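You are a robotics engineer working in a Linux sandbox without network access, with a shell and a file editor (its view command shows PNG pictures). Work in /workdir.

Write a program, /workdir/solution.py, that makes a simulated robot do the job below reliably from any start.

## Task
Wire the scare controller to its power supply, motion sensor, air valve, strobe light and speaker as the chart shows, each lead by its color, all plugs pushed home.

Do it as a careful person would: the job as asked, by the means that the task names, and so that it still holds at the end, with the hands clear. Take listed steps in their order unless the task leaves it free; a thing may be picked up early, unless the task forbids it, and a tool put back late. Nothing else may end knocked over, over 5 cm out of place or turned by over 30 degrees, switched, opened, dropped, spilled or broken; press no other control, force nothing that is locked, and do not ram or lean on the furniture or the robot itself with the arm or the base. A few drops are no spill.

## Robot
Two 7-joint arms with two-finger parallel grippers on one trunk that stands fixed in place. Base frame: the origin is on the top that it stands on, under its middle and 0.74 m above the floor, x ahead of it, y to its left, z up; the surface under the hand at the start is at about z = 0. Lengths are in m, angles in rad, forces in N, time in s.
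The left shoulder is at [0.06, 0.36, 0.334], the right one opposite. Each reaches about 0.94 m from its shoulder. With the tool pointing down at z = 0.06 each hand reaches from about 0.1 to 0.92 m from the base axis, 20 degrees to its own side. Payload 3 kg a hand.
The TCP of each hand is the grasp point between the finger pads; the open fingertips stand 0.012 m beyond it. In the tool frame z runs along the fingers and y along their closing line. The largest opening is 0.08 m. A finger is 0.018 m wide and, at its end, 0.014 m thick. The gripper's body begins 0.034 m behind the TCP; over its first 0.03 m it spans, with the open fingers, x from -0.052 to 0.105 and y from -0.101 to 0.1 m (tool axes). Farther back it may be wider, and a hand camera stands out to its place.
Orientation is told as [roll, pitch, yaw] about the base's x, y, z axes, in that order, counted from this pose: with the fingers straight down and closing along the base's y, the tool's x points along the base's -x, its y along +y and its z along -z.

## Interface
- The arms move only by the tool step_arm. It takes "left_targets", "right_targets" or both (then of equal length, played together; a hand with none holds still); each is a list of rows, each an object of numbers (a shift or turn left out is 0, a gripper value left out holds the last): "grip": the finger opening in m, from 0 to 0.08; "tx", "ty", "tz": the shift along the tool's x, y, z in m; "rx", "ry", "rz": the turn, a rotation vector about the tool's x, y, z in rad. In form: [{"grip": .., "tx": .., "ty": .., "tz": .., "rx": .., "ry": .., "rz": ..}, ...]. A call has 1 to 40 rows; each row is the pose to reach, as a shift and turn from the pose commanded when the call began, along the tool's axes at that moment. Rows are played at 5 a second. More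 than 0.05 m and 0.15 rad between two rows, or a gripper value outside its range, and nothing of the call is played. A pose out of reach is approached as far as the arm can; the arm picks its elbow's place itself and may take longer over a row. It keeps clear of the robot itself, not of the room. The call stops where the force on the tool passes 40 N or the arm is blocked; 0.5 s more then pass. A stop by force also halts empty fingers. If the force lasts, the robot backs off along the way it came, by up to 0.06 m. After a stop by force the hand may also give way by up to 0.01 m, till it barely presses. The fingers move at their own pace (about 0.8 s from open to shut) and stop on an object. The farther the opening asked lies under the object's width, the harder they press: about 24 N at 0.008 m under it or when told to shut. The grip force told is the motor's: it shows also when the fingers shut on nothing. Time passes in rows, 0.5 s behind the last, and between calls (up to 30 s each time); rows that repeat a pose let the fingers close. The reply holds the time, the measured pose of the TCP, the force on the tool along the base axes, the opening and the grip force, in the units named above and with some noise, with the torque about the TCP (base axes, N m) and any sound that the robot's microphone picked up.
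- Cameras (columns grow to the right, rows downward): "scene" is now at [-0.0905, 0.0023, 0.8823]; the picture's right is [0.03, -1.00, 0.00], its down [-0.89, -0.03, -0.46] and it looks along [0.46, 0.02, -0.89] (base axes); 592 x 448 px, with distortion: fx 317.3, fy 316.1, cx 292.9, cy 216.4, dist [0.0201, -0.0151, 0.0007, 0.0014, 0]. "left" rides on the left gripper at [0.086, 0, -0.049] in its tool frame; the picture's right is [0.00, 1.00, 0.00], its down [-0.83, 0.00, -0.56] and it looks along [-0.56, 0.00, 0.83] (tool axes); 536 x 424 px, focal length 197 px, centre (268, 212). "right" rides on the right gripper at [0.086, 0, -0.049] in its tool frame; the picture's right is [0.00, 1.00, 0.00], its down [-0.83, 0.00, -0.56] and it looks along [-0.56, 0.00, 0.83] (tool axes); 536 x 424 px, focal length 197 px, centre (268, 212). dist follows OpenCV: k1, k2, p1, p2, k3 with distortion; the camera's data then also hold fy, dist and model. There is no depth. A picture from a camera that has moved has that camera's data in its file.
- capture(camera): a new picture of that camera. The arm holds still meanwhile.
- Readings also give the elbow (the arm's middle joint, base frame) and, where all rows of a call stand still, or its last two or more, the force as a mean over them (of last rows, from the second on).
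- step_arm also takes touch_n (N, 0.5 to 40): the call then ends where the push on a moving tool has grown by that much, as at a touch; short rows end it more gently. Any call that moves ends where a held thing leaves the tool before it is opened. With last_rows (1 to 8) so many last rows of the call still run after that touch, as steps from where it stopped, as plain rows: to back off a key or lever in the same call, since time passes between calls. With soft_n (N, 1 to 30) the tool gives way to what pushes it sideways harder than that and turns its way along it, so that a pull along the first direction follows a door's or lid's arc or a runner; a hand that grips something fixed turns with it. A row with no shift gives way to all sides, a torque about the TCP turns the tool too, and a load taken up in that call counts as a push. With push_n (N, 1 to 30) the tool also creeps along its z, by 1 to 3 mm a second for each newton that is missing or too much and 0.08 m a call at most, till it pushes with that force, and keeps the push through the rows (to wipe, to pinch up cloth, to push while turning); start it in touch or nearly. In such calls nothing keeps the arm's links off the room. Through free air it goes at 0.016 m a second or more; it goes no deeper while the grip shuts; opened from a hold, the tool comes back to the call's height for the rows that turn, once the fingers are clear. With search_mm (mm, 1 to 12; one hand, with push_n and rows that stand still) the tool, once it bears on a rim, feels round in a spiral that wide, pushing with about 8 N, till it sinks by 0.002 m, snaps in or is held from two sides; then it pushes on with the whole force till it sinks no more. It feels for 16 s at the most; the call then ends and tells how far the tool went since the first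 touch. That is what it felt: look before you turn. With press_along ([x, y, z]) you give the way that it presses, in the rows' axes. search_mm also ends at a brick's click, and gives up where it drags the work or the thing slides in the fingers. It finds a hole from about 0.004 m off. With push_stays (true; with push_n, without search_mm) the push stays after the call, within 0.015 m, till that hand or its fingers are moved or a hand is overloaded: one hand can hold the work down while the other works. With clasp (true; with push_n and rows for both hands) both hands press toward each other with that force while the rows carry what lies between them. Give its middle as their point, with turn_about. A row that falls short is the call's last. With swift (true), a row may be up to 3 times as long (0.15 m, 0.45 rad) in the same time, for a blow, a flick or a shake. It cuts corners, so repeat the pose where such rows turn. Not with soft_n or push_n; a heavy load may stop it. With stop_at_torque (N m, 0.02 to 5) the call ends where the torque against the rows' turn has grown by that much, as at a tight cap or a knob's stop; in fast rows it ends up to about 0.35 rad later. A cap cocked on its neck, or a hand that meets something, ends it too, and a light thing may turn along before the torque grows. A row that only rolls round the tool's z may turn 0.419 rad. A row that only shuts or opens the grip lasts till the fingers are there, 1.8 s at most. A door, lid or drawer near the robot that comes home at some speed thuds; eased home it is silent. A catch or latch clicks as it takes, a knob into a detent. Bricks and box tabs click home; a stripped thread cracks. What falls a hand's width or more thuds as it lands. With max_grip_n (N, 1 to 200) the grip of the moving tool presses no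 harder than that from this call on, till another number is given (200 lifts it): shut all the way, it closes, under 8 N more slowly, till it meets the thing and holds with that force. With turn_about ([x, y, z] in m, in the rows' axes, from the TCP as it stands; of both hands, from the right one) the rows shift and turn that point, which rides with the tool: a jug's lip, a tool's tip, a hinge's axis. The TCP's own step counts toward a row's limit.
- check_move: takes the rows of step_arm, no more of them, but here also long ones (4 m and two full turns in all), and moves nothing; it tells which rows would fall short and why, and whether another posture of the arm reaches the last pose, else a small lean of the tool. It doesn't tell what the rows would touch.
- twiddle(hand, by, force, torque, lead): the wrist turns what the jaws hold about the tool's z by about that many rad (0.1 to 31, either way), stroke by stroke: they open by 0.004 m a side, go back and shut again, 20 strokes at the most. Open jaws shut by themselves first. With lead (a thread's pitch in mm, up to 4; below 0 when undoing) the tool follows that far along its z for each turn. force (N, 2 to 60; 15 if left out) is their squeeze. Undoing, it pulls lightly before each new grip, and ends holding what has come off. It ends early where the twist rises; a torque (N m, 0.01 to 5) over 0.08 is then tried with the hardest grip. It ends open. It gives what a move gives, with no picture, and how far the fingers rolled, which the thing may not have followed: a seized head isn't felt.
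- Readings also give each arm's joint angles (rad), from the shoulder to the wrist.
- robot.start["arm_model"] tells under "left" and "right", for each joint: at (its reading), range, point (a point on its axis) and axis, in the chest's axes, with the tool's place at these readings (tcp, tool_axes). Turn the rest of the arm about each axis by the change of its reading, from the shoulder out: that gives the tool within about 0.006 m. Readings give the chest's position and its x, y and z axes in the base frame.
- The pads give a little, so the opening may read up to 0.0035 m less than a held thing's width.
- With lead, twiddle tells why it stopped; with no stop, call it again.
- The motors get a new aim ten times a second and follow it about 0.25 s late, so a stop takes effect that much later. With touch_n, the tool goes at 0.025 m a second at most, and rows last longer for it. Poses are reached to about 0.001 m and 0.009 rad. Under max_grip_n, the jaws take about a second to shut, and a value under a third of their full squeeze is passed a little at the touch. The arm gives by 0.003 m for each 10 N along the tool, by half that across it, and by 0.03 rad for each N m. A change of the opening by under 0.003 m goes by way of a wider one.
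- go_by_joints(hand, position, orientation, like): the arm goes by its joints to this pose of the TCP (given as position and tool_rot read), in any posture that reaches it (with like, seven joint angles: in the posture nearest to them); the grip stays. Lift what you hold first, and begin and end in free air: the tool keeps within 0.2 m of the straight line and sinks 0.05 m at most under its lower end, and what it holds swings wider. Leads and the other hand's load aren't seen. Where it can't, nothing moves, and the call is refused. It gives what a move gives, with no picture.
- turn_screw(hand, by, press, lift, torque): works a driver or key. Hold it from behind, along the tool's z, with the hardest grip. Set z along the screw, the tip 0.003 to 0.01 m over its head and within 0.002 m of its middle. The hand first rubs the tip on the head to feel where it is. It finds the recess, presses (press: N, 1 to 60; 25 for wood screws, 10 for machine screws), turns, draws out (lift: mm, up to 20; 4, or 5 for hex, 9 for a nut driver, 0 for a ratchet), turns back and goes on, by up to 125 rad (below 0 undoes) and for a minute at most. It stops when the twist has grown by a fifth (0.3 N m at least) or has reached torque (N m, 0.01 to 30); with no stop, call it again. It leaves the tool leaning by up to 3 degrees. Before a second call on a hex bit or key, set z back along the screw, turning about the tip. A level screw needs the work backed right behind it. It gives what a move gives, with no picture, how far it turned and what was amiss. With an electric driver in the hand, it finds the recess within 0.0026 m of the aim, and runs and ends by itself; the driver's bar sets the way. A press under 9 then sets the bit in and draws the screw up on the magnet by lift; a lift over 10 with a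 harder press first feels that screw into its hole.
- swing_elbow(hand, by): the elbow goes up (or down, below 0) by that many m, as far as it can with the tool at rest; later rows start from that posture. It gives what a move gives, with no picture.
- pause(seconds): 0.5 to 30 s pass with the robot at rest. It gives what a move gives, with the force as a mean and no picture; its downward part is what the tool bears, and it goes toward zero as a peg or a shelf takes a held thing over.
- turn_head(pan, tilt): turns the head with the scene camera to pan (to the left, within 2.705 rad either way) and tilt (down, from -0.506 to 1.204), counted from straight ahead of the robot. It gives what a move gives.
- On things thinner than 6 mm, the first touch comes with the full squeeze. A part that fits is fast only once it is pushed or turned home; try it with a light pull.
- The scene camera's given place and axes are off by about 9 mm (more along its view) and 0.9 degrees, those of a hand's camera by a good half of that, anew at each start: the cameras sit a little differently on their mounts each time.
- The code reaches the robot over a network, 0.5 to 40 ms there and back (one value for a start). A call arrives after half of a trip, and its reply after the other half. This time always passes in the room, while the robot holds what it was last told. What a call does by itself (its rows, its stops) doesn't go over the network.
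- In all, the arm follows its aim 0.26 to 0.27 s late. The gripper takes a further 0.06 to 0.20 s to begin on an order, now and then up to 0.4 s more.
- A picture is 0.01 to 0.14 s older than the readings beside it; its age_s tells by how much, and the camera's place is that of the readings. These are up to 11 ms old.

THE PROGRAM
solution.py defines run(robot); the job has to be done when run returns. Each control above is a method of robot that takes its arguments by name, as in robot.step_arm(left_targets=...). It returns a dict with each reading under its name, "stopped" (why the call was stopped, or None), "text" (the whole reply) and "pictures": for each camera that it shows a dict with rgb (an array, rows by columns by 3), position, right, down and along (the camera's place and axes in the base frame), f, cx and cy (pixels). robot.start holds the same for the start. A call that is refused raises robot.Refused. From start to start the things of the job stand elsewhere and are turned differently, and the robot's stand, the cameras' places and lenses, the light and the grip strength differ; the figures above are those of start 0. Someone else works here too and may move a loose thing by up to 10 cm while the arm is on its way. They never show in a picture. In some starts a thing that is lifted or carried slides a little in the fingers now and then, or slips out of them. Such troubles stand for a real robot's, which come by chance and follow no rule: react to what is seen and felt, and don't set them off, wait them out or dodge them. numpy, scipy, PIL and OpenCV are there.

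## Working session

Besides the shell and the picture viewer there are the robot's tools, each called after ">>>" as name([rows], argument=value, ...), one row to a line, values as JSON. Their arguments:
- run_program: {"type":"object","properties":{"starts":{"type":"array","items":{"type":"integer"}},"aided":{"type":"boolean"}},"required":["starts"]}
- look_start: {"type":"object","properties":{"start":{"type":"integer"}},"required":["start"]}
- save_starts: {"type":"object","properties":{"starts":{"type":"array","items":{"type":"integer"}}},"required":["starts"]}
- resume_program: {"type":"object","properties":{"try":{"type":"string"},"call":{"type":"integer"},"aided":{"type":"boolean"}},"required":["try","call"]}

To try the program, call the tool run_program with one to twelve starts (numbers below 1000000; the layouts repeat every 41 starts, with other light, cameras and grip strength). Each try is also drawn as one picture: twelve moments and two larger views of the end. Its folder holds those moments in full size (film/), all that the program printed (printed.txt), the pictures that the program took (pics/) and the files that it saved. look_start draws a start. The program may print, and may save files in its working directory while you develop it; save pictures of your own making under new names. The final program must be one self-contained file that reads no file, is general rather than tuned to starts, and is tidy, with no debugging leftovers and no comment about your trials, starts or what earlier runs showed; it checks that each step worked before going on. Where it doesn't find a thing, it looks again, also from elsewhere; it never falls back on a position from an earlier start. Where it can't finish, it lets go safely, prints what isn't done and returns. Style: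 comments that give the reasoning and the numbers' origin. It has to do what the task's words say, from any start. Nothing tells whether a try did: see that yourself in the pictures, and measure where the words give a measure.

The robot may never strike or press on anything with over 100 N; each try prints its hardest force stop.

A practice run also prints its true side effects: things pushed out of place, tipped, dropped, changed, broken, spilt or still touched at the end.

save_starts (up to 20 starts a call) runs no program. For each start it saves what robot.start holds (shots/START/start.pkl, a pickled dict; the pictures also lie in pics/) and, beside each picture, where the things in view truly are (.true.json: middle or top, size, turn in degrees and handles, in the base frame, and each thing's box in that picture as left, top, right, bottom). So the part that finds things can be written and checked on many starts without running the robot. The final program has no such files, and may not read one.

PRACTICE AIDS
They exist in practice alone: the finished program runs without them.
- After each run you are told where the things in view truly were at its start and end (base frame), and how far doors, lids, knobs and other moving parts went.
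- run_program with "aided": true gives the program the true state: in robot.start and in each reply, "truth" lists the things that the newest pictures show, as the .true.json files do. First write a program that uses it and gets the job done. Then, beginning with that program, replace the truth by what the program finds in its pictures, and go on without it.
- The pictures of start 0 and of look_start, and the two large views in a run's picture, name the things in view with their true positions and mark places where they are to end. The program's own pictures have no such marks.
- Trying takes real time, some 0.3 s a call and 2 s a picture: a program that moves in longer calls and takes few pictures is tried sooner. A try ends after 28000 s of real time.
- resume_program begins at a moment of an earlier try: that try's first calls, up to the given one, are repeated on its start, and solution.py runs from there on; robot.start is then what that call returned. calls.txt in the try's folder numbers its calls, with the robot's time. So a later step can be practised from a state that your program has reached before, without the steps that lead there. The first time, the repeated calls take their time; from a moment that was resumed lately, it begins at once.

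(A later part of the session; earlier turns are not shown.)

```bash
cd /workdir/dev; cat p7_job.py
```

```text
# ---------------------------------------------------------------- the job
DOWNWARD = -0.594    # at this lean the hand's camera looks straight down
SNAG_N = 4.0         # a lead weighs next to nothing, and 7.5 N pull a plug out of its socket
HOME_N = 20.0        # a plug that is well in line goes home with 9 N
ALL_SOCKETS = frozenset(range(len(SOCKETS)))


class Job:
    def __init__(self, robot):
        self.robot, self.reading = robot, robot.start
        self.hands = [Hand(self, "left", 1), Hand(self, "right", -1)]
        self.hand = None                 # the one at work; the other waits up at its side
        self.board = self.wiring = self.ways = None
        self.colour = None               # of the lead that is being dealt with
        self.taken_at = None             # the pose in which the held lead was picked up
        self.awkward = []                # the kinds of grasp that went wrong, and where
        self.tried = set()               # the sockets to which a plug has been brought,
        self.filled = set()              # those in which it sits,
        self.felt = set()                # those checked by touch since a lead was last moved,
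        self.caught = set()              # and those whose plug is known to lie under a lead
        self.mishaps = collections.Counter()

    # ---- getting about
    def over_board(self, x, y, z, yaw=0.0, lean=0.0):
        return make_pose(self.board.to_base([x, y, z]), self.board.yaw + yaw, lean)

    def park(self, hand):
        if hand.pose[1] * hand.side < 0.0:
            hand.travel(make_pose([0.42, 0.06 * hand.side, 0.30]))
        hand.travel(make_pose([0.50, 0.33 * hand.side, 0.55]))

    def use(self, hand):
        """Only one arm at a time is over the bench, mostly on the other's side: there it has
        room to lean and turn, while close to its own base it has not."""
        if hand is not self.hand:
            if self.hand:
                self.park(self.hand)
            self.hand = hand
            hand.travel(make_pose([0.42, 0.06 * hand.side, 0.30]))

    def look_from(self, pose, hold=2):
        self.hand.try_move(pose, grip=0.08, hold=hold)
        return self.hand.look()

    # ---- learning the place
    def find_board(self):
        for hand in self.hands:
            self.park(hand)
        self.board = rough_board(View(self.robot.start["pictures"]["scene"]))
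        for pan in (0.0, 0.4, -0.4):
            if self.board is None:
                self.reading = self.robot.turn_head(pan=pan, tilt=1.05)
                picture = self.robot.capture(camera="scene")["pictures"]["scene"]
                self.board = rough_board(View(picture))
        if self.board is None:
            raise Trouble("the controller is not in sight")

    def calibrate(self):
        """Measure the board and each hand camera's true mount on the empty sockets.  A mount's
        shift shows only when the hand turns, hence the slanted views."""
        sightings = []

        def sight(pose, rough=False):
            view = self.look_from(pose, hold=3)
            sockets = sight_sockets(view, self.board, rough)
            if len(sockets) >= 3:
                sightings.append((self.hand.name, view.picture, sockets))
                self.board, mounts, miss = adjust(self.board, sightings)
                dbg("sockets", list(sockets), self.board.origin, self.board.yaw, mounts[self.hand.name] * 1000, miss)
                for hand in self.hands:
                    hand.mount = mounts[hand.name]
            return len(sockets) >= 3

        for hand in self.hands:
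            self.use(hand)
            side = -hand.side
            self.read_wiring()
            if not any(sight(self.over_board(x, y, 0.15, 0.0, 0.2), rough=True)
                       for x, y in ((-0.05, 0.0), (-0.02, 0.02), (-0.08, -0.02))):
                raise Trouble("the controller's sockets are not in sight")
            views = [(-0.03, 0.04 * side, 0.115, -0.7 * side, 0.35), (-0.10, 0.0, 0.11, 0.0, -0.2),
                     (-0.03, -0.04 * side, 0.115, 0.7 * side, 0.35),
                     (-0.04, 0.21 * side - 0.03, 0.11, 0.0, 0.3)]
            if sum(sight(self.over_board(*view)) for view in views) < 3:
                raise Trouble("too few sockets were seen to measure the board")
            hand.elbow_room = self.board.from_base(shoulder(hand.side))[1] > WALL_Y + 0.25
        if self.wiring is None:
            raise Trouble("the chart could not be read")
        self.ways = {socket: ways_to_socket(self.board, socket, self.hands)
                     for socket in ALL_SOCKETS}

    def read_wiring(self):
        for x, y in ((0.0, 0.0), (0.02, -0.04), (0.02, 0.04), (-0.03, 0.0)):
            if self.wiring is None:
                view = self.look_from(self.over_board(x, y, 0.24, 0.0, 0.7), 0)
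                self.wiring = read_chart(view, self.board)

    def colour_of(self, socket):
        return next(colour for colour, sockets in self.wiring.items() if socket in sockets)

    def survey(self):
        """Two views from 0.3 m straight above cover the bench; a vain look shifts the next."""
        nudge = 0.03 * np.sin(2.0 * self.mishaps["look"])
        poses = [self.over_board(-0.03 - abs(nudge), y + nudge, HIGH_Z, 0.0, DOWNWARD)
                 for y in (0.13, -0.22)]
        for pose in poses:
            pose[1] = self.hand.side * max(self.hand.side * pose[1], -0.22)      # within reach
        poses.sort(key=lambda pose: abs(pose[1] - self.hand.pose[1]))
        self.hand.travel(poses[0])
        return [self.look_from(pose) for pose in poses]

    def look_down_on(self, point, first):
        """A view from some 0.2 m straight above the point, by the first hand if it gets there;
        None if neither does."""
        hands = sorted(self.hands, key=lambda hand: hand is not first)
        for hand, turn, lean in itertools.product(hands, (0.0, 0.8, 1.6), (DOWNWARD, -0.3, 0.0)):
            pose = make_pose(point, -hand.side * turn, lean)
            pose = at_height(shifted(pose, -tool_axes(pose) @ CAMERA), 0.14)
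            if (hand.reaches(pose, 0.015) and not hand.strain(pose)
                    and Obstacles(self.board).gap(pose, 0.08) > 0.01):
                self.use(hand)
                return self.look_from(pose)
        return None

    # ---- choosing
    def loose_ends(self, bench, colour):
        """(plug, socket) for the lead's free ends: the left plug goes to the left socket."""
        sockets = [socket for socket in self.wiring[colour] if socket not in self.filled]
        plugs = bench.plugs[colour][:len(sockets)]
        if len(plugs) < len(sockets):
            # A plug is hidden.  It is taken to lie where its cable goes out of sight.
            if plugs:
                start = plugs[0].place([-0.025, 0.0, 0.0])
            elif len(sockets) == 1:
                mate = sum(self.wiring[colour]) - sockets[0]
                start = self.board.entry(mate)
            else:
                start = self.board.to_base(GRID.reshape(-1, 3)[bench.maps[colour].argmax()])
            course = bench.trace(colour, start)
            if len(course) < 20:
                return []
            dx, dy, _ = course[-1] - course[-10]
            end = Plug(colour, course[-1], turn_z(np.arctan2(dy, dx)))
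            plugs = plugs + [end.changed([0.025, 0, 0, 0, 0, 0])]
        return list(zip(sorted(plugs, key=lambda plug: -plug.centre[1]), sockets))

    def fate_of_mate(self, mate, step):
        """What speaks against plugging this end first: past a bend of 0.1 m, the stiff cable
        pushes its other plug away, perhaps to where the hands can hardly take it.  Next to the
        board it would be pushed askew, so from there it is fetched beforehand."""
        before, after = (np.linalg.norm(mate.centre - end)
                         for end in (step.plug.centre, self.board.entry(step.socket)))
        pushed = before - after - 0.10
        return (3.0 * max(pushed, 0.0) + 1.5 * (abs(mate.place([pushed, 0.0, 0.0])[1]) > 0.36)
                + 3.0 * (step.place is None and self.board.depth(mate.centre) < 0.06))

    def choose(self, bench):
        ends = {colour: self.loose_ends(bench, colour) for colour, sockets in self.wiring.items()
                if not self.filled.issuperset(sockets)}

        # One lead is finished before the next, unless it keeps giving trouble: taken by turns,
        # they would get braided.  The one nearest the board goes first, while no plugs stand
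        # out of the sockets above it.
        def urgency(colour):
            depths = [self.board.depth(plug.centre) for plug, _ in ends[colour]]
            return self.mishaps[colour] // 4, colour != self.colour, min(depths, default=1.0)

        for colour in sorted(ends, key=urgency):
            steps = []
            for plug, socket in ends[colour]:
                planner = Planner(self, bench, plug, socket)
                step = planner.best_step()
                if step:
                    step.cost += sum(self.fate_of_mate(mate, step)
                                     for mate, _ in ends[colour] if mate is not plug)
                    steps.append(step)
                dbg("option", colour, socket, plug.centre, round(np.degrees(plug.yaw)), "m%.2f c%.2f" % (plug.match, plug.covered), "pinned", planner.pinned_at, planner.crossed, step and (round(float(step.cost), 2), step.grasp.kind, step.grasp.hand.name, step.place))
            if steps:
                self.colour = colour
                return min(steps, key=lambda step: step.cost)
        return None

    def plan(self, views):
        """The next step, or None.  Once leads hang in the air, only a view from straight above
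        shows what lies under them, so the choice is thought over again with such views."""
        for looks in range(4):
            bench = Bench(views, self.board)
            step = self.choose(bench)
            if step:
                things = [(step.plug, 0.15), (step.thing, 0.3)] if self.filled else []
            else:
                things = [(plug, 0.15) for colour in HUES for plug, _ in self.loose_ends(bench, colour)]
            unsure = [thing.centre for thing, most in things
                      if min(view.slant(thing.centre) for view in views) > most]
            if not unsure or looks == 3:
                break
            view = self.look_down_on(unsure[0], step.grasp.hand if step else self.hand)
            if view is None:
                note("no top view")
                break
            views = views + [view]
        return step

    # ---- handling
    def aim(self, step, views):
        """The thing to be taken, as the close views show it."""
        thing = step.thing
        if step.grasp.kind == CABLE:
            across = np.linspace(-0.008, 0.008, 33)
            points = thing.place(patch_of(np.linspace(-0.006, 0.006, 7), across))
            own = views[-1].sample(views[-1].shares[thing.colour], points).mean(axis=0)
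            if own.max() < 0.5:
                raise Trouble("the cable is not where it was")
            return thing.changed([0.0, np.average(across, weights=own ** 2), 0.0, 0.0, 0.0, 0.0])
        # One view can't tell height from distance; two, from different heights, can.
        spread = (0.003, 0.003, 0.002, 0.2, 0.1, 0.1) if len(views) > 1 else LYING
        guess = Plug(thing.colour, [*thing.centre[:2], 0.0075], turn_z(thing.yaw))
        plug = fit_plug(views, guess, spread)
        dbg("aim", len(views), plug.centre, np.degrees([plug.yaw, np.arcsin(plug.axes[2, 0])]), "m%.2f c%.2f" % (plug.match, plug.covered), truth_near(plug))
        if plug.match < 0.6 or np.linalg.norm(plug.centre - thing.centre) > 0.012:
            raise Trouble("the plug is not where it was")
        plug.centre[2] = max(plug.centre[2], PLUG_HALF_WIDTH)
        return plug

    def check_reach(self, step):
        """Ask the robot itself whether the arm can make the whole step."""
        hand, pose = self.hand, step.grasp.pose(step.thing, step.yaw)
        route = [shifted(pose, [0.0, 0.0, 0.09]), pose]
        if step.place is None:
            held = in_tool_axes(step.thing, pose)
            route += [route[0], self.inspection_pose(step.socket)] + [
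                socket_pose(self.board, step.socket, held, gap, step.roll)
                for gap in (STAND_OFF, -0.003)]
        else:
            route += [step.place, at_height(step.place, CARRY_Z)]
        # Its rows are rotation vectors, which can't tell turns of more than half a circle.
        yaws = np.array(route)[:, 3]
        if max(abs(yaws - hand.pose[3])) > 2.5:
            midway = at_height(route[0], 0.15)
            midway[3] = (min(yaws) + max(yaws)) / 2
            hand.try_move(midway)
        if not hand.can_follow(*route):
            self.mishaps[step.socket, step.grasp.kind, hand] += 2
            raise Trouble("the arm can't make that move")

    def take(self, step):
        """Come straight down on the thing, looking twice, and shut.  Gives it in tool axes."""
        hand, grasp, thing = self.hand, step.grasp, step.thing
        pose = grasp.pose(thing, step.yaw)
        views, route = [], [at_height(pose, 0.13)]
        for height in (0.09, 0.032):
            hand.move(*route, shifted(pose, [0.0, 0.0, height]), grip=grasp.opening, hold=2)
            views.append(hand.look())
            thing = self.aim(step, views)
            pose, route = grasp.pose(thing, step.yaw), []
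        hand.move(shifted(pose, [0.0, 0.0, 0.017]))
        # A cable or a plug's ends give the fingers only 3 or 4 mm to hold: these go by touch.
        deeper = 0.002 if grasp.kind in (ALONG, CABLE) else 0.0
        if hand.lower(shifted(pose, [0.0, 0.0, -deeper]), 3.0) > deeper + 0.003:
            raise Trouble("a finger landed on something")
        self.felt.clear()
        hand.grip(0.0)
        least, most = HELD_WIDTH[grasp.kind]
        if not least < hand.width < most:
            raise Trouble(f"the fingers shut to {hand.width:.4f} m")
        self.taken_at = hand.pose
        return in_tool_axes(thing, hand.pose)

    def carry(self, step, *waypoints, **options):
        """Move with the lead in hand, slowly enough to stop when it snags on another."""
        if not self.hand.try_move(*waypoints, step=0.02, touch_n=SNAG_N, **options):
            if "force on the tool" in (self.reading["stopped"] or ""):
                self.caught.add(step.socket)
                raise Trouble("it snagged on something")
            raise Trouble(self.reading["stopped"] or "a pose is out of reach")

    def lay_down(self, step):
        hand, lift = self.hand, step.grasp.lift
        self.mishaps[step.socket, "moved"] += 1
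        self.caught.discard(step.socket)
        self.carry(step, shifted(hand.pose, lift), shifted(step.place, lift))
        hand.try_move(shifted(step.place, [0.0, 0.0, 0.014]), step=0.02)
        hand.lower(shifted(step.place, [0.0, 0.0, 0.001]))
        hand.grip(step.grasp.opening)

    def inspection_pose(self, socket):
        """In front of the socket, tipped so that the held plug shows against the bench."""
        pose = self.over_board(-0.11, SOCKET_Y[socket], CARRY_Z, 0.0, -0.5)
        for _ in range(30):
            if self.hand.reaches(pose, 0.005):
                break
            pose[1] -= 0.01 * np.sign(pose[1])
        return pose

    def inspect(self, step, held):
        """How the plug sits between the fingers now (to 0.8 mm and a degree), in tool axes."""
        view, pose = self.hand.look(), self.hand.pose
        axes = tool_axes(pose)
        # The pads centre and square the plug; it can only slide and tip between them.
        tip = np.arctan2(held.axes[2, 0], -held.axes[0, 0])
        square = Rotation.from_euler("y", tip).as_matrix() @ DOWN
        guess = Plug(held.colour, pose[:3] + axes @ (held.centre * [1, 0, 1]), axes @ square)
        plug = fit_plug([view], guess, (0.002, 0.0005, 0.003, 0.2, 0.12, 0.02), held=True)
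        dbg("held", held.centre, np.degrees(tip), "prior", truth_near(guess), "seen", truth_near(plug), "m%.2f c%.2f" % (plug.match, plug.covered))
        if plug.covered > 0.12:
            self.caught.add(step.socket)
            raise Trouble("another lead hangs over the plug")
        return in_tool_axes(plug if plug.match > 0.75 else guess, pose)

    def heard_snap(self):
        return any("snap" in sounds for sounds in self.reading["text"].split("heard:")[1:])

    def push(self, step, held):
        """Push the held plug into the socket; tells whether it was heard to snap in."""
        hand = self.hand

        def at(gap):
            return socket_pose(self.board, step.socket, held, gap, step.roll)

        askew = abs(tool_axes(at(0.0))[2] @ held.axes[:, 0]) > 0.08
        if askew or Obstacles(self.board).gap(at(0.0), 0.024) < 0.0:
            raise Trouble("the plug has tipped too far in the fingers")
        # The joints stop a little beyond their aim, so the hand ends 1 mm off, each time in the
        # same way if it goes on in the same direction: it closes in along the pin, in stages.
        self.carry(step, at_height(at(0.04), 0.09), at(0.04))
        hand.move(at(0.03))
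        hand.move(at(STAND_OFF))
        self.tried.add(step.socket)
        # The first touch is light: a firm push on the rim would tip the plug in the fingers.
        hand.try_move(at(-0.002), step=0.002, touch_n=5.0)
        dbg("pushed", (at(0)[:3] - hand.pose[:3]) * 1000, self.heard_snap())
        snapped = self.heard_snap()
        hand.press(heading(self.board.yaw), HOME_N, **({} if snapped else {"search_mm": 6.0}))
        dbg("searched", (at(0)[:3] - hand.pose[:3]) * 1000, self.heard_snap())
        if snapped or self.heard_snap():
            return True
        note("missed", ((at(0)[:3] - hand.pose[:3]) * 1000).round())
        hand.try_move(shifted(hand.pose, -0.016 * heading(self.board.yaw)), step=0.005)
        return False

    def plug_in(self, step, held):
        hand = self.hand
        # Drawing back along the cable while lifting keeps it slack.
        route = [shifted(hand.pose, [0.0, 0.0, 0.02]),
                 at_height(shifted(hand.pose, -0.015 * step.thing.axes[:, 0]), CARRY_Z)]
        for _ in range(3):
            self.carry(step, *route, self.inspection_pose(step.socket), hold=1)
            held = self.inspect(step, held)
            if self.push(step, held):
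                self.filled.add(step.socket)
                self.caught.discard(step.socket)
                hand.withdraw(0.026)
                return
            if not hand.holding:
                break
            route = [at_height(hand.pose, CARRY_Z)]
        raise Trouble("the plug did not go in")

    def press_home(self, socket):
        """Feel for the plug in this socket and push it home: a tug on a lead can draw a plug
        out by a few millimetres, without a sound and hardly to be seen."""
        ways = self.ways[socket]
        hand, lean = min(ways, key=lambda way: ways[way][1] + abs(way[1] - LEAN)
                         + 0.1 * (way[0] is not self.hand))
        retries = min(self.mishaps[socket, "press"], 2)
        self.mishaps[socket, "press"] += 1
        self.use(hand)
        # Held 5 mm farther back than for plugging in, it has room to be pushed by 10 mm.  If a
        # cable is in the fingers' way, they next come down closer together and farther back.
        opening, back = 0.028 - 0.003 * retries, 0.005 + 0.006 * retries
        pose = socket_pose(self.board, socket, well_held(lean), back, ways[hand, lean][0])
        hand.move(at_height(pose, CARRY_Z), shifted(pose, [0.0, 0.0, 0.018]), grip=opening)
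        if hand.lower(pose) > 0.004:
            raise Trouble("a finger landed on something")
        hand.grip(0.0)
        self.filled.discard(socket)
        if 0.011 < hand.width < 0.020:                       # up to its width across corners
            self.filled.add(socket)
            hand.press(heading(self.board.yaw), HOME_N)
            dbg("pressed", socket, (hand.pose - pose)[:3] * 1000, self.heard_snap())
            if self.heard_snap(): note("reseated", socket)  # dbg(
        else: note("absent", socket)  # dbg(
        self.felt.add(socket)
        del self.mishaps[socket, "press"]
        hand.withdraw(opening)

    def let_go(self):
        """Put a lead that is still held back where it lay, open, and lift the hand clear."""
        hand, spot, self.taken_at = self.hand, self.taken_at, None
        if hand.holding and spot is not None:
            above = shifted(spot, [0.0, 0.0, 0.014])
            at_socket = (hand.pose[2] > 0.04 and self.board.depth(hand.pose[:3]) < 0.07
                         and np.linalg.norm((hand.pose - spot)[:2]) > 0.02)
            height = CARRY_Z if at_socket else max(hand.pose[2], above[2])
            hand.try_move(at_height(hand.pose, height), at_height(spot, height), above,
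                          step=0.02, touch_n=3 * SNAG_N)
            hand.lower(at_height(hand.pose, spot[2] + 0.001))
        if hand.holding:
            hand.grip(min(hand.width + 0.008, 0.08))
        hand.rise()

    def carry_out(self, step):
        note("step", self.reading["clock"], step.thing.colour, step.socket, step.grasp.kind, step.grasp.hand.name[0], "in" if step.place is None else "move", round(step.cost, 2))
        dbg(step.grasp, step.yaw, step.roll)
        try:
            self.use(step.grasp.hand)
            self.check_reach(step)
            held = self.take(step)
            if step.place is None:
                self.plug_in(step, held)
            else:
                self.lay_down(step)
        except (Trouble, self.robot.Refused) as trouble:
            print(f"Once more for the {step.plug.colour} lead: {trouble}")
            self.mishaps[step.socket, step.grasp.kind] += 1
            self.mishaps[step.plug.colour] += 1
            self.awkward.append((step.grasp.kind, step.thing.centre))

    def work(self):
        """One look at the bench and what follows from it; tells whether anything is left to do."""
        views = self.survey()
        doubtful = [socket for socket in self.tried - self.felt if self.mishaps[socket, "doubt"] < 3
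                    and shows_seated(views, self.board, socket, self.colour_of(socket))
                    != (socket in self.filled)]
        if doubtful: note("doubt", doubtful)  # dbg(
        self.mishaps.update((socket, "doubt") for socket in doubtful)
        if not doubtful and self.filled != ALL_SOCKETS and self.mishaps["look"] < 6:
            step = self.plan(views)
            if step:
                self.carry_out(step)
            else:
                note("no step")
                self.mishaps["look"] += 1
            return True
        # Each hand begins at the far end, so that the other is needed only for the last few.
        sockets = doubtful or [s for s in self.filled - self.felt if self.mishaps[s, "press"] < 3]
        sockets.sort(reverse=self.hand.side > 0)
        for socket in sockets:
            self.press_home(socket)
        return bool(sockets)

    def wire(self):
        for _ in range(80):              # an easy bench takes about 20 rounds
            if enough(self): return  # dbg(
            try:
                if not self.work():
                    return
            except (Trouble, self.robot.Refused) as trouble:
                print(f"Looking again: {trouble}")
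            self.let_go()


def run(robot):
    job = Job(robot)
    try:
        job.find_board()
        job.calibrate()
        job.wire()
    except (Trouble, robot.Refused) as trouble:
        print(f"Stopped: {trouble}")
    try:
        if job.hand:
            job.let_go()
            job.park(job.hand)
    except (Trouble, robot.Refused) as trouble:
        print(f"The arm could not be parked: {trouble}")
    if job.wiring is None:
        print("Not done: no lead has been plugged in.")
        return
    for socket in sorted(ALL_SOCKETS - (job.filled & job.felt)):
        state = "has not been pressed home" if socket in job.filled else "is not plugged in"
        print(f"Not done: the {job.colour_of(socket)} plug for socket {socket + 1} "
              f"from the left {state}.")
    if job.filled & job.felt == ALL_SOCKETS:
        print("All ten plugs sit where the chart shows them, and each was pressed home.")
```

```bash
cd /workdir/dev; cat p2_board.py p3_leads.py p4_bench.py
```

```text
# ---------------------------------------------------------------- finding the board
def is_orange(rgb):
    """The controller's paint, by colour ratios so that brightness doesn't matter."""
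    red, green, blue = np.moveaxis(rgb.astype(np.float32) + 4, -1, 0)
    return (red > 1.65 * green) & (red < 4.0 * green) & (blue < 0.64 * green)


def rough_board(view):
    """The board to about 0.02 m, from the controller's outline; None if it isn't seen whole."""
    mask = is_orange(view.rgb).astype(np.uint8)
    for operation in (cv2.MORPH_CLOSE, cv2.MORPH_OPEN):      # lettering out, thin things out
        mask = cv2.morphologyEx(mask, operation, np.ones((5, 5)))
    count, labels, stats, centres = cv2.connectedComponentsWithStats(mask)
    if count < 2:
        return None
    largest = 1 + np.argmax(stats[1:, cv2.CC_STAT_AREA])
    mask = (labels == largest).astype(np.float32)

    def mismatch(place):
        drawn = np.zeros(mask.shape, np.uint8)
        corners = view.project(Board(*place).to_base(box_corners(CONTROLLER)))
        cv2.fillConvexPoly(drawn, cv2.convexHull(np.round(corners * 16).astype(np.int32)), 255,
                           cv2.LINE_AA, 4)
        return np.abs(drawn / 255 - mask).sum() / mask.sum()

    middle = view.on_level(centres[largest], np.mean(CONTROLLER[2]))
    guess = np.array([middle[0] - np.mean(CONTROLLER[0]), middle[1], 0.0])
    simplex = np.vstack([guess, guess + np.diag([0.01, 0.01, 0.05])])
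    best = minimize(mismatch, guess, method="Nelder-Mead",
                    options=dict(initial_simplex=simplex, xatol=3e-4, fatol=1e-3))
    return Board(*best.x) if best.fun < 0.3 else None


def round_marks(view, board):
    """Centres (board y, z) of the socket-like marks on the devices' front faces.

    A socket is a dark disc with a metal ring.  The faces are drawn flat, and a place counts
    where the grey values within 11 mm depend on little else than the distance from it.
    """
    cell = 0.0005
    z, y = np.meshgrid(np.arange(0.0, 0.085, cell), np.arange(-0.44, 0.34, cell), indexing="ij")
    points = board.to_base(np.stack([0 * y, y, z], axis=-1))
    face = view.sample(view.rgb.astype(np.float32).mean(axis=2), points)
    seen = view.sample(np.ones(view.rgb.shape[:2], np.float32), points)
    radius = np.hypot(*np.mgrid[-22:23, -22:23])
    whole = (radius <= 22).astype(np.float32)
    mean = cv2.filter2D(face, -1, whole / whole.sum())
    spread = cv2.filter2D(face * face, -1, whole / whole.sum()) - mean ** 2
    explained = np.zeros_like(face)
    for inner in np.arange(0, 22, 1.375):
        ring = ((radius >= inner) & (radius < inner + 1.375)).astype(np.float32)
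        explained += (cv2.filter2D(face, -1, ring / ring.sum()) - mean) ** 2 * ring.sum()
    score = explained / whole.sum() / (spread + 4.0)         # 4: the variance of the grain
    score[cv2.erode(seen, whole.astype(np.uint8)) < 1] = 0
    marks = []
    for row, column in np.argwhere((score > 0.5) & (score == cv2.dilate(score, np.ones((21, 21))))):
        near = np.s_[max(row - 2, 0):row + 3, max(column - 2, 0):column + 3]
        weight = np.maximum(score[near] - 0.85 * score[row, column], 0)
        marks.append([np.average(y[near], weights=weight), np.average(z[near], weights=weight)])
    return np.array(marks).reshape(-1, 2)


def sight_sockets(view, board, rough):
    """{socket: its pixel}.  With a rough board, the controller's row of five is searched for."""
    marks = round_marks(view, board)
    found = {}
    if rough:
        for first, last in itertools.permutations(marks, 2):
            if 0.13 < first[0] - last[0] < 0.23 and abs(first[1] - last[1]) < 0.015:
                gaps = np.linalg.norm(np.linspace(first, last, 5)[:, None] - marks, axis=2)
                if gaps.min(axis=1).max() < 0.003 and abs(first[0] + last[0]) < 0.08:
                    found = dict(zip(range(2, 7), marks[gaps.argmin(axis=1)]))
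    elif len(marks):
        for socket, y in enumerate(SOCKET_Y):
            gaps = np.linalg.norm(marks - [y, SOCKET_Z], axis=1)
            if gaps.min() < 0.012:
                found[socket] = marks[gaps.argmin()]
    return {socket: view.project(board.to_base([0.0, *mark])) for socket, mark in found.items()}


def adjust(board, sightings):
    """The board and both cameras' mounts that explain all (hand, picture, sockets) best.

    Gives the board, {hand: mount} and the typical miss in pixels.
    """
    def misses(values):
        fitted, mounts = Board(*values[:3]), dict(zip(HANDS, values[3:].reshape(2, 6)))
        return np.concatenate([
            (View(picture, mounts[hand]).project(fitted.socket(list(sockets)))
             - list(sockets.values())).ravel() for hand, picture, sockets in sightings])

    # Pixels are good to about 0.4; a mount is off by some 6 mm and half a degree.
    spread = np.tile([0.006] * 3 + [0.01] * 3, 2)
    start = np.r_[board.origin[:2], board.yaw, np.zeros(12)]
    best = least_squares(lambda values: np.r_[misses(values) / 0.4, values[3:] / spread], start,
                         loss="soft_l1", f_scale=2.0, x_scale=0.01).x
    return Board(*best[:3]), dict(zip(HANDS, best[3:].reshape(2, 6))), np.median(abs(misses(best)))


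# ---------------------------------------------------------------- seeing the leads
# Hues are (log red/green, log blue/green), which light and shade leave alone.
HUES = {"yellow": (0.21, -1.30), "red": (1.03, -0.11), "green": (-0.66, -0.52),
        "blue": (-0.39, 0.56), "black": (0.02, 0.0)}
BENCH_HUE = np.array([0.10, -0.26], np.float32)


def hues(rgb):
    red, green, blue = np.log(np.moveaxis(rgb.astype(np.float32) + 4, -1, 0))
    return np.stack([red - green, blue - green], axis=-1)


def ramp(values, low, high):
    return np.clip((values - low) / (high - low), 0, 1)


def colour_shares(rgb):
    """For each lead colour, a picture of how much each pixel belongs to it (0 to 1)."""
    hue = hues(cv2.GaussianBlur(rgb.astype(np.float32), (0, 0), 0.6))
    bench = np.linalg.norm(hue - BENCH_HUE, axis=2) < 0.12
    bench_hue = np.median(hue[bench], axis=0) if bench.sum() > 5000 else BENCH_HUE
    hue -= bench_hue
    strength = np.linalg.norm(hue, axis=2) + 1e-6
    shares = {}
    for colour, pure in HUES.items():
        pure = np.float32(pure) - bench_hue
        along = hue @ pure / np.linalg.norm(pure)
        if colour != "black":
            likeness = 0.91 if colour == "yellow" else 0.80  # orange lies close to yellow
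            shares[colour] = (ramp(along / np.linalg.norm(pure), 0.17, 0.70)
                              * ramp(along / strength, likeness, likeness + 0.05))
            continue
        # Black is dark and grey: shadows keep the bench's hue, and stains are lighter.  A
        # far black cable is too thin to show its hue, so any thin dark line counts as well.
        grey = rgb.astype(np.float32).mean(axis=2) + 1
        lit = cv2.blur(grey * bench, (91, 91)) + 0.02 * np.percentile(grey, 70)
        lit /= cv2.blur(bench.astype(np.float32), (91, 91)) + 0.02
        patch = ramp(along, 0.04, 0.15) * ramp(grey / lit, 0.85, 0.62)
        line = ramp(grey / cv2.morphologyEx(grey, cv2.MORPH_CLOSE, np.ones((7, 7))), 0.85, 0.65)
        tint = np.linalg.norm(hue - pure / 2, axis=2)
        coloured = cv2.dilate(ramp(tint, 0.28, 0.40), np.ones((5, 5)))
        # A glossy black plug mirrors the orange controller: the very dark may be tinted more.
        deep = ramp(grey / lit, 0.5, 0.38) * ramp(tint, 0.65, 0.5)
        shares[colour] = np.maximum(np.maximum(patch, line) * (1 - coloured), deep)
    return shares


def read_chart(view, board):
    """{colour: (left socket, right socket)} as the chart shows it, or None.

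    The chart draws the devices side by side as they stand on the board, the controller in
    orange, with a plug of the lead's colour under every socket.
    """
    rgb = view.rgb
    mask = is_orange(rgb).astype(np.uint8)
    real = view.project(board.to_base(box_corners(CONTROLLER)))
    cv2.fillConvexPoly(mask, cv2.convexHull(np.int32(real)), 0)
    mask = cv2.morphologyEx(mask, cv2.MORPH_CLOSE, np.ones((7, 7)))
    mask = cv2.morphologyEx(mask, cv2.MORPH_OPEN, np.ones((15, 15)))
    outlines = cv2.findContours(mask, cv2.RETR_EXTERNAL, cv2.CHAIN_APPROX_SIMPLE)[0]
    if not outlines:
        return None
    # The hand's camera hangs upside down: the box's lower edge has the lowest row numbers,
    # and its left end the higher column.
    corners = cv2.boxPoints(cv2.minAreaRect(max(outlines, key=cv2.contourArea)))
    corners = corners[np.argsort(corners[:, 1])]
    right, left = corners[:2][np.argsort(corners[:2, 0])]
    down = corners[:2].mean(axis=0) - corners[2:].mean(axis=0)
    steps = np.arange(-1.3, 2.7, 0.004)                      # in widths of the orange box
    for below in (0.14, 0.2, 0.28, 0.36):                    # in its heights
        line = (left + below * down + steps[:, None] * (right - left)).astype(np.float32)
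        strip = cv2.remap(rgb, line[None, :, 0], line[None, :, 1], cv2.INTER_LINEAR,
                          borderMode=cv2.BORDER_REPLICATE)[0].astype(np.float32)
        ink = strip.min(axis=1) < 0.6 * np.median(strip.min(axis=1))
        runs = [run for run, in ndimage.find_objects(ndimage.label(ink)[0])
                if 3 < run.stop - run.start < 40]
        seen = [hues(np.median(strip[run], axis=0)) for run in runs]
        colours = [min(HUES, key=lambda c: np.linalg.norm(hue - HUES[c])) for hue in seen]
        on_controller = [i for i, run in enumerate(runs) if 0 < steps[run].mean() < 1]
        if sorted(colours) == sorted(2 * list(HUES)) and on_controller == [2, 3, 4, 5, 6]:
            return {c: tuple(i for i in range(10) if colours[i] == c) for c in HUES}
    return None


def prism(rings, squareness):
    """Points round the plug's axis; rings are (place along the axis, half width)."""
    angle = np.linspace(0, 2 * np.pi, 16, endpoint=False)
    reach = (np.abs(np.cos(angle)) ** squareness + np.abs(np.sin(angle)) ** squareness)
    unit = np.stack([np.cos(angle), np.sin(angle)], axis=1) / reach[:, None] ** (1 / squareness)
    return np.array([[x, *(half * point)] for x, half in rings for point in unit])


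# A plug's own frame: origin in the middle of its body, x toward the pin.
PLUG_HALF_LENGTH, PLUG_HALF_WIDTH = 0.015, 0.007
PLUG_BODY = prism([(0.015, 0.0064), (0.013, 0.007), (-0.008, 0.007), (-0.015, 0.0055)], 3.8)
PLUG_SLEEVE = prism([(-0.015, 0.0042), (-0.026, 0.0022)], 2.0)
LYING_CABLE = prism([(-0.022, 0.0035), (-0.045, 0.008)], 2.0)    # wherever it may bend to
HELD_CABLE = prism([(-0.022, 0.003), (-0.040, 0.003)], 2.0)      # seen end on, it hides more


class Plug:
    def __init__(self, colour, centre, axes):
        self.colour, self.centre, self.axes = colour, np.asarray(centre, float), axes
        self.match = 0.0                 # how well its outline fits the pictures, up to 1
        self.covered = 0.0               # the share of its body that other leads hide

    @property
    def yaw(self):
        return np.arctan2(self.axes[1, 0], self.axes[0, 0])

    def place(self, points):
        return self.centre + np.asarray(points, float) @ self.axes.T

    def changed(self, change):
        """Shifted and turned by these six numbers, in its own frame."""
        turn = Rotation.from_rotvec(change[3:]).as_matrix()
        return Plug(self.colour, self.place(change[:3]), self.axes @ turn)


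def depth_inside(corners, pixels):
    """How many pixels each of these lies inside the corners' convex outline."""
    outline = corners[cv2.convexHull(corners.astype(np.float32), returnPoints=False)[:, 0]]
    edges = np.roll(outline, -1, axis=0) - outline
    inward = edges[:, ::-1] * [-1, 1] / (np.linalg.norm(edges, axis=1, keepdims=True) + 1e-9)
    return (pixels @ inward.T - (outline * inward).sum(axis=1)).min(axis=1)


def plug_depth(view, plug, pixels):
    return np.maximum(*(depth_inside(view.project(plug.place(part)), pixels)
                        for part in (PLUG_BODY, PLUG_SLEEVE)))


def pixels_round(view, plug, reach, held):
    """The pixels within reach of the plug, with their shares of its own and of other colours."""
    corners = view.project(plug.place(np.vstack([PLUG_BODY, PLUG_SLEEVE])))
    low = np.maximum(corners.min(axis=0) - reach, 0).astype(int)
    high = np.minimum(corners.max(axis=0) + reach + 1, view.rgb.shape[1::-1]).astype(int)
    pixels = np.mgrid[low[0]:max(high[0], low[0]), low[1]:max(high[1], low[1])].reshape(2, -1).T
    pixels = pixels[plug_depth(view, plug, pixels) > -reach]
    # The cable has the plug's colour, and would draw the outline along itself.
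    cable = view.project(plug.place(HELD_CABLE if held else LYING_CABLE))
    pixels = pixels[depth_inside(cable, pixels) < -1.0]
    at = pixels[:, 1], pixels[:, 0]
    own = view.shares[plug.colour][at]
    others = [share[at] for colour, share in view.shares.items() if colour != plug.colour]
    # A held plug's top is seen at a flat angle, and there it mirrors the bench.
    return pixels, ramp(own, 0.1, 0.4) if held else own, np.max(others, axis=0)


def fit_plug(views, guess, spread, held=False):
    """The plug near the guess whose outline fits its colour in the views best.

    spread tells how far each of the six numbers of Plug.changed is expected to be off.  A
    seventh number is fitted along: blur makes a colour spill over its edge by some 0.4 pixel.
    """
    spread = np.r_[spread, 0.4]
    free = spread > 0
    change = np.zeros(7)

    def misses(values, patches, blur):
        change[free] = values * spread[free]
        plug, spill = guess.changed(change[:6]), 0.15 + change[6]
        parts = [weight * (np.tanh((plug_depth(view, plug, pixels) + spill) / blur) / 2 + 0.5 - own)
                 for view, pixels, own, weight in patches]
        return np.concatenate(parts + [1.2 * values])

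    values = np.zeros(free.sum())
    for reach, blur in ((12, 3.0), (5, 1.4), (3, 0.9)):      # first coarsely, then at the edge
        patches = []
        for view in views:
            pixels, own, other = pixels_round(view, guess.changed(change[:6]), reach, held)
            weight = 1 - ramp(other - own, 0.2, 0.6)         # other leads may hide it
            patches.append((view, pixels, own, weight * view.trusted(pixels, guess.colour)))
        values = least_squares(misses, values, args=(patches, blur), ftol=1e-3, max_nfev=12).x
        change[free] = values * spread[free]
    plug = guess.changed(change[:6])
    matches = []
    for view in views:
        pixels, own, other = pixels_round(view, plug, 3, held)
        inside = plug_depth(view, plug, pixels) > 0
        weight = view.trusted(pixels, plug.colour) * (other - own < 0.4)
        matches.append(weight @ (own * inside) / (weight @ np.maximum(own, inside) + 9))
        core = depth_inside(view.project(plug.place(PLUG_BODY)), pixels) > 1.5
        plug.covered = max(plug.covered, (core & (other - own > 0.5)).sum() / (core.sum() + 1))
    plug.match = min(matches)
    # A plug goes in at any roll about its pin, so the roll is not kept.
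    plug.axes = plug.changed([0, 0, 0, -np.arctan2(plug.axes[2, 1], plug.axes[2, 2]), 0, 0]).axes
    return plug


# ---------------------------------------------------------------- the bench from above
CELL = 0.002
GRID = patch_of(np.arange(-0.42, -0.012, CELL), np.arange(WALL_Y, 0.46, CELL), 0.006)
LYING = (0.004, 0.004, 0.001, 0.0, 0.03, 0.3)    # spread of a lying plug about a first guess


def lengths_along(line):
    return np.r_[0.0, np.cumsum(np.linalg.norm(np.diff(line, axis=0), axis=1))]


def shows_seated(views, board, socket, colour):
    """Whether a plug's rear end shows in front of this socket.  The rest of it is seen against
    the device, whose glossy face takes on any colour."""
    rear = patch_of(np.linspace(-0.037, -0.028, 4), np.linspace(-0.003, 0.003, 4), 0.001)
    view = min(views, key=lambda view: view.slant(board.socket(socket)))
    return view.sample(view.shares[colour], board.to_base(SOCKETS[socket] + rear)).mean() > 0.52


class Bench:
    """What the overhead views show: a map for each colour, and the loose plugs."""

    def __init__(self, views, board):
        self.views, self.board = views, board
        points = board.to_base(GRID)
        # Each cell is taken from the view that looks at it most steeply: the leads that are
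        # plugged in arch through the air, and from aside they seem to lie elsewhere.
        slants = [view.slant(points)
                  + 9 * (view.sample(1.0 - np.float32(view.dark | view.blind), points) < 1)
                  for view in views]
        self.choice = np.argmin(slants, axis=0)
        self.seen = np.min(slants, axis=0) < 9
        self.seen &= ~((GRID[..., 1] > 0.372) & (GRID[..., 0] > -0.235))     # the stand
        self.seen &= np.linalg.norm(points[..., :2], axis=2) > 0.09          # the mast
        for side in (1, -1):
            self.seen &= np.linalg.norm(points[..., :2] - shoulder(side)[:2], axis=2) > 0.085
        self.maps = {colour: self.seen * np.choose(self.choice, [
            view.sample(view.shares[colour], points) for view in views]) for colour in HUES}
        self.plugs = {colour: self.find_plugs(colour) for colour in HUES}

    def cell(self, points):
        index = np.round((self.board.from_base(points) - GRID[0, 0]) / CELL).astype(int)
        return tuple(np.clip(index[..., k], 0, GRID.shape[k] - 1) for k in (0, 1))

    def view_of(self, point):
        return self.views[self.choice[self.cell(point)]]

    def find_plugs(self, colour):
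        """The two best plug-shaped patches of this colour."""
        own = self.maps[colour].astype(np.float32)
        others = np.max([m for c, m in self.maps.items() if c != colour], axis=0)
        filled = np.maximum(own, 0.5 * others).astype(np.float32)    # a lead may lie over it
        x, y = np.mgrid[-9:10, -9:10] * CELL
        angles = np.arange(0, np.pi, np.pi / 12)
        scores = []
        for angle in angles:
            along, across = (x * np.cos(a) + y * np.sin(a) for a in (angle, angle + np.pi / 2))
            body = np.float32((abs(along) < 0.0125) & (abs(across) < 0.0055))
            scores.append(np.minimum(cv2.filter2D(filled, -1, body / body.sum()),
                                     cv2.filter2D(own, -1, 1.3 * body / body.sum())))
        score = np.max(scores, axis=0)
        plugs = []
        for _ in range(7):
            at = np.unravel_index(score.argmax(), score.shape)
            if score[at] < 0.6:
                break
            centre = self.board.to_base([*GRID[at][:2], PLUG_HALF_WIDTH])
            yaw = self.board.yaw + angles[np.argmax([s[at] for s in scores])]
            # The sleeve and the cable behind it tell the plug's rear from its front.
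            both = [fit_plug([self.view_of(centre)], Plug(colour, centre, turn_z(way)), LYING)
                    for way in (yaw, yaw + np.pi)]
            plug = max(both, key=lambda p: p.match + 0.4 * self.tail(p))
            if plug.match > 0.6:
                plugs.append(plug)
            for spot in (centre, *plug.place([[0.008, 0, 0], [-0.008, 0, 0], [-0.022, 0, 0]])):
                distance = np.linalg.norm((GRID - self.board.from_base(spot))[..., :2], axis=2)
                score[distance < 0.011] = 0
        plugs.sort(key=lambda p: -p.match)
        return [plug for i, plug in enumerate(plugs) if all(
            np.linalg.norm(plug.centre - better.centre) > 0.013 for better in plugs[:i])][:2]

    def tail(self, plug):
        """How much of its cable (0 to 1) shows behind the plug, beyond the length of a pin."""
        fan = [[[-0.022, 0.0, 0.0] - radius * heading(angle) for angle in np.linspace(-0.8, 0.8, 25)]
               for radius in np.arange(0.008, 0.036, 0.002)]
        return self.cables(plug.place(fan), [plug.colour]).max(axis=1).mean()

    def cables(self, points, colours):
        """How much (0 to 1) of a lead with one of these colours lies at each of the points."""
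        at = self.cell(points)
        shares = [self.maps[colour][at] for colour in colours]
        return ramp(np.max(shares + [np.zeros(at[0].shape)], axis=0), 0.1, 0.4)

    def crossings(self, plug, course, colours):
        """How far behind the plug's middle leads of these colours pass over it or its cable."""
        line = np.vstack([plug.place([[0.023, 0.0, 0.0], [-0.023, 0.0, 0.0]]), course[2:]])
        behind = np.arange(-0.023, 0.048, 0.001)
        line = np.stack([np.interp(behind + 0.023, lengths_along(line), v) for v in line.T], axis=1)
        aside = np.cross(np.gradient(line, axis=0) / 0.001, [0.0, 0.0, 1.0])
        strip = line[:, None] + aside[:, None] * np.c_[[-0.005, -0.0015, 0.0, 0.0015, 0.005]]
        view = self.view_of(plug.centre)
        hidden = view.sample(view.shares[plug.colour], strip)[:, 1:4].max(axis=1) < 0.4
        over = np.zeros(len(line), bool)
        for colour in colours:
            other = view.sample(view.shares[colour], strip) > 0.4
            nearby = ndimage.maximum_filter1d(other, 21, axis=0)     # it goes on at both sides
            over |= hidden & other[:, 2] & nearby[:, 0] & nearby[:, 4]
        return behind[over]

    def trace(self, colour, start, end=None):
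        """The cable's course from start to end; without an end, as far as it shows."""
        own = self.maps[colour]
        others = np.max([m for c, m in self.maps.items() if c != colour], axis=0)
        # The cheapest way follows the colour, ducks under other leads and avoids bare bench.
        cost = np.minimum(1 + 24 * ramp(own, 0.3, 0.05), 5 + 20 * ramp(others, 0.3, 0.05))
        cost[~self.seen] = 8
        index = np.arange(cost.size).reshape(cost.shape)
        pairs = [(index[:-1], index[1:], 1.0), (index[:, :-1], index[:, 1:], 1.0),
                 (index[:-1, :-1], index[1:, 1:], 1.41), (index[:-1, 1:], index[1:, :-1], 1.41)]
        first, second = (np.concatenate([pair[k].ravel() for pair in pairs]) for k in (0, 1))
        length = np.concatenate([np.full(pair[0].size, pair[2]) for pair in pairs])
        graph = sparse.csr_matrix((length * (cost.flat[first] + cost.flat[second]) / 2,
                                   (first, second)), shape=(cost.size, cost.size))
        effort, before = dijkstra(graph, False, index[self.cell(start)], return_predecessors=True)
        if end is None:
            node = np.argmax(effort * (own.ravel() > 0.3) * (effort < 0.9 / CELL))
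        else:
            node = index[self.cell(end)]
        course = []
        while node >= 0:
            course.append(GRID.reshape(-1, 3)[node])
            node = before[node]
        return self.board.to_base(ndimage.uniform_filter1d(course[::-1], 5, axis=0, mode="nearest"))
```

```bash
cd /workdir/dev; cat harness.py lib.py t29.py t33.py; ls ../runs | tail -30
```

```text
# ---- development harness
import pickle as _pickle, time as _time, traceback as _tb
np.set_printoptions(suppress=True, precision=4, linewidth=220)
LOG = []
_out = open('log.txt', 'w'); _print = print
def dbg(*a): _print(*a, file=_out, flush=True)
def print(*a):
    dbg('>>', *a)
    if str(a[0]).startswith(('Not done', 'calls', 'Traceback')): _print(*a)
    else: NOTES.append('!! ' + ' '.join(map(str, a)).replace('Once more for the ', '')[:40])
class _Spy:
    def __init__(s, robot):
        s._r = robot; s.start = robot.start; s.Refused = robot.Refused; s.last = robot.start; s.n = 0; s.checks = 0; s.elbow = 0
        s.truth = robot.start.get('truth')
        LOG.append(('start', None, dict(robot.start)))
    def __getattr__(s, name):
        f = getattr(s._r, name)
        def call(**kw):
            s.n += 1
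            r = f(**kw)
            if name == 'check_move':
                s.checks += 1
                if 'fall short' in r['text'] and VERBOSE > 1: dbg('      check:', r['text'][:260].replace('\n', ' '))
                return r
            if name == 'capture':
                s.truth = r.get('truth')
                p = dict(r['pictures'][kw['camera']])
                LOG.append(('capture', s.n, dict(camera=kw['camera'], picture=p, truth=s.truth, reading={k: v for k, v in s.last.items() if k not in ('pictures', 'arm_model')})))
                if VERBOSE: dbg('    #%d picture %d %s' % (s.n, len(LOG) - 1, kw['camera']))
                return r
            s.last = r; s.elbow = min(s.elbow, r['right_elbow'][1])
            if r['right_elbow'][1] < -0.45: dbg('    ELBOW', r['right_elbow'], r['right_joint angles'])
            h = 'left' if 'left_targets' in kw or kw.get('hand') == 'left' else 'right'
            extra = [l for l in r['text'].split('\n') if not l.startswith(('left_', 'right_', 'chest', 'head', 'clock', 'left joint', 'right joint', 'stopped', 'hardest', 'stops so far'))]
            if VERBOSE: dbg('    #%d %s t=%.1f' % (s.n, h[0], r['clock']), r[h + '_position'], r[h + '_tool_rot'], 'F', r[h + '_ft_force'], 'w', r[h + '_gripper_width'], {k: v for k, v in kw.items() if 'targets' not in k and name != 'go_by_joints' and k != 'press_along'} or '', (r['stopped'] or '')[:110], ' '.join(extra)[:230], ('J %s' % r[h + '_joint angles']) if name == 'go_by_joints' else '')
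            return r
        return call
VERBOSE = 1
_run = run
def run(robot):
    global SPY
    SPY = _Spy(robot); t = _time.time()
    try:
        _run(SPY)
    except Exception:
        print(_tb.format_exc())
    finally:
        _print('; '.join(NOTES)[-1100:])
        print('calls', SPY.n, 'checks', SPY.checks, 'real s', round(_time.time() - t), 'clock', SPY.last['clock'], 'elbow', SPY.elbow)
        for e in LOG:
            if e[0] == 'capture': e[2]['picture']['rgb'] = cv2.imencode('.png', e[2]['picture']['rgb'])[1]
        _pickle.dump(LOG, open('log.pkl', 'wb'))
NOTES = []
def note(*a):
    dbg('==', *a); NOTES.append(' '.join(map(str, a[2:-1] if a[0] == 'step' else a)))
def truth_near(plug):
    T = [t for t in (SPY.truth or []) if t['name'] == plug.colour + ' plug']
    if not T: return ''
    t = min(T, key=lambda t: np.linalg.norm(plug.centre - t['centre']))
    c = plug.place([0.002 * (plug.colour in ('yellow', 'green')), 0, 0])
    return 'ERR %s tilt %s/%.0f yaw %s' % (((c - t['centre']) @ plug.axes * 1000).round(1), t['tilt'], 90 - np.degrees(np.arcsin(plug.axes[2, 0])), t['yaw'])
LIMIT = 2000
def enough(job):
    return job.reading['clock'] > LIMIT or sum(n.startswith('!!') for n in NOTES[-14:]) >= 7
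# offline access to a logged run
from logs import *
import re,sys
dbg=note=lambda *a:None
truth_near=lambda p:''
exec(''.join(open(f'/workdir/dev/{f}').read() for f in ('p1_geom.py','p2_board.py','p3_leads.py','p4_bench.py','p5_hand.py','p6_plan.py','p7_job.py')))
WIRING={'black':(0,3),'yellow':(1,2),'green':(4,9),'blue':(5,8),'red':(6,7)}
COL={s:c for c,ss in WIRING.items() for s in ss}
class Run:
    def __init__(s,name):
        s.name=name; s.L=load_log(name); s.txt=open(f'/workdir/runs/{name}/log.txt').read().split('\n')
        sights=[]
        num=lambda t:np.array(t.split(),float)
        s.mount={}; cam='left'
        for l in s.txt:
            m=re.search(r'picture (\d+) (\w+)',l)
            if m: cam=m.group(2)
            if l.startswith('sockets'):
                g=re.findall(r'\[([^\]]*)\]',l); o=num(g[1]); s.mount[cam]=num(g[2])/1000
                s.board=Board(o[0],o[1],float(l.split(']')[2].split()[0]))
        class R:
            start=s.L[0]
            def capture(r,camera): return {'pictures':{camera:r.pic}}
        s.robot=R(); s.job=Job(s.robot); s.job.board=s.board; s.job.wiring=WIRING
        for h in s.job.hands: h.mount=s.mount[h.name]
    def view(s,i):
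        e=s.L[i]; s.job.reading=e['reading']; s.robot.pic=e['picture']; h=s.job.hands[e['camera']=='right']; s.job.hand=h
        return h.look()
    def plugs(s,i,c=None): return [t for t in s.L[i]['truth'] or [] if t['name'].endswith('plug') and (c is None or t['name'].startswith(c))]
    def gaps(s,i):
        out={}
        for t in s.plugs(i):
            c=t['name'].split()[0]
            for k in WIRING[c]:
                d=s.board.socket(k)-t['centre']
                if abs(d[1])<0.007 and abs(d[2])<0.007 and d[0]<0.03: out[k]=0.436+0.002*(c in('yellow','green'))-t['centre'][0]
        return out
    def surveys(s):
        return [i for i,e in enumerate(s.L) if i and 'picture' in e and e['picture']['along'][2]<-0.99 and e['picture']['position'][2]>0.28]
from lib import *
import time, lib
lib.dbg=lambda *a: print('   ',*a) if a[0]=='option' else None
for r in sys.argv[2:]:
    R=Run(r); S=R.surveys(); job=R.job
    for h in job.hands: h.elbow_room=job.board.from_base(shoulder(h.side))[1] > WALL_Y + 0.25
    job.ways={s:ways_to_socket(job.board,s,job.hands) for s in range(10)}
    for n in eval(sys.argv[1]):
        i,j=S[2*n:2*n+2]
        G={**R.gaps(i),**R.gaps(j)}; job.filled=set(G)
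        V=[R.view(i),R.view(j)]
        t=time.time(); b=Bench(V,job.board); t1=time.time()
        st=job.choose(b); print(r,n,sorted(G),'t %.1f %.1f'%(t1-t,time.time()-t1), st and (st.plug.colour,st.socket,st.grasp.kind,st.grasp.hand.name,st.place is None))
from lib import *
# usage: RUN:n,n ... ; top-down map of chosen surveys
ims=[]
for arg in sys.argv[1:]:
    name,ns=arg.split(':'); r=Run(name); S=r.surveys(); P=list(zip(S[::2],S[1::2])); print(name,len(P),P)
    for n in eval('['+ns+']'):
        a,b=P[n]
        vs=[r.view(a),r.view(b)]
        g=patch_of(np.arange(-0.33,0.03,0.001),np.arange(-0.50,0.42,0.001),0.006)
        pts=r.board.to_base(g)
        sl=np.array([np.linalg.norm(pts-v.position,axis=2) for v in vs]).argmin(0)
        im=np.where(sl[...,None]==0,vs[0].sample(vs[0].rgb,pts),vs[1].sample(vs[1].rgb,pts))
        im=np.ascontiguousarray(im[::-1,::-1]); cv2.putText(im,f'{name} {n} pic{a}',(5,350),0,0.6,(255,255,255),2)
        ims.append(im)
sheet(ims,2)
017_start0
017_start20
017_start24
017_start3
017_start5
017_start57
018_start1
018_start10
018_start11
018_start12
018_start2
018_start24
018_start4
018_start57
018_start6
018_start7
018_start8
018_start9
019_start11
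019_start13
019_start14
019_start15
019_start17
019_start18
019_start19
019_start21
019_start22
019_start23
019_start4
019_start6
```

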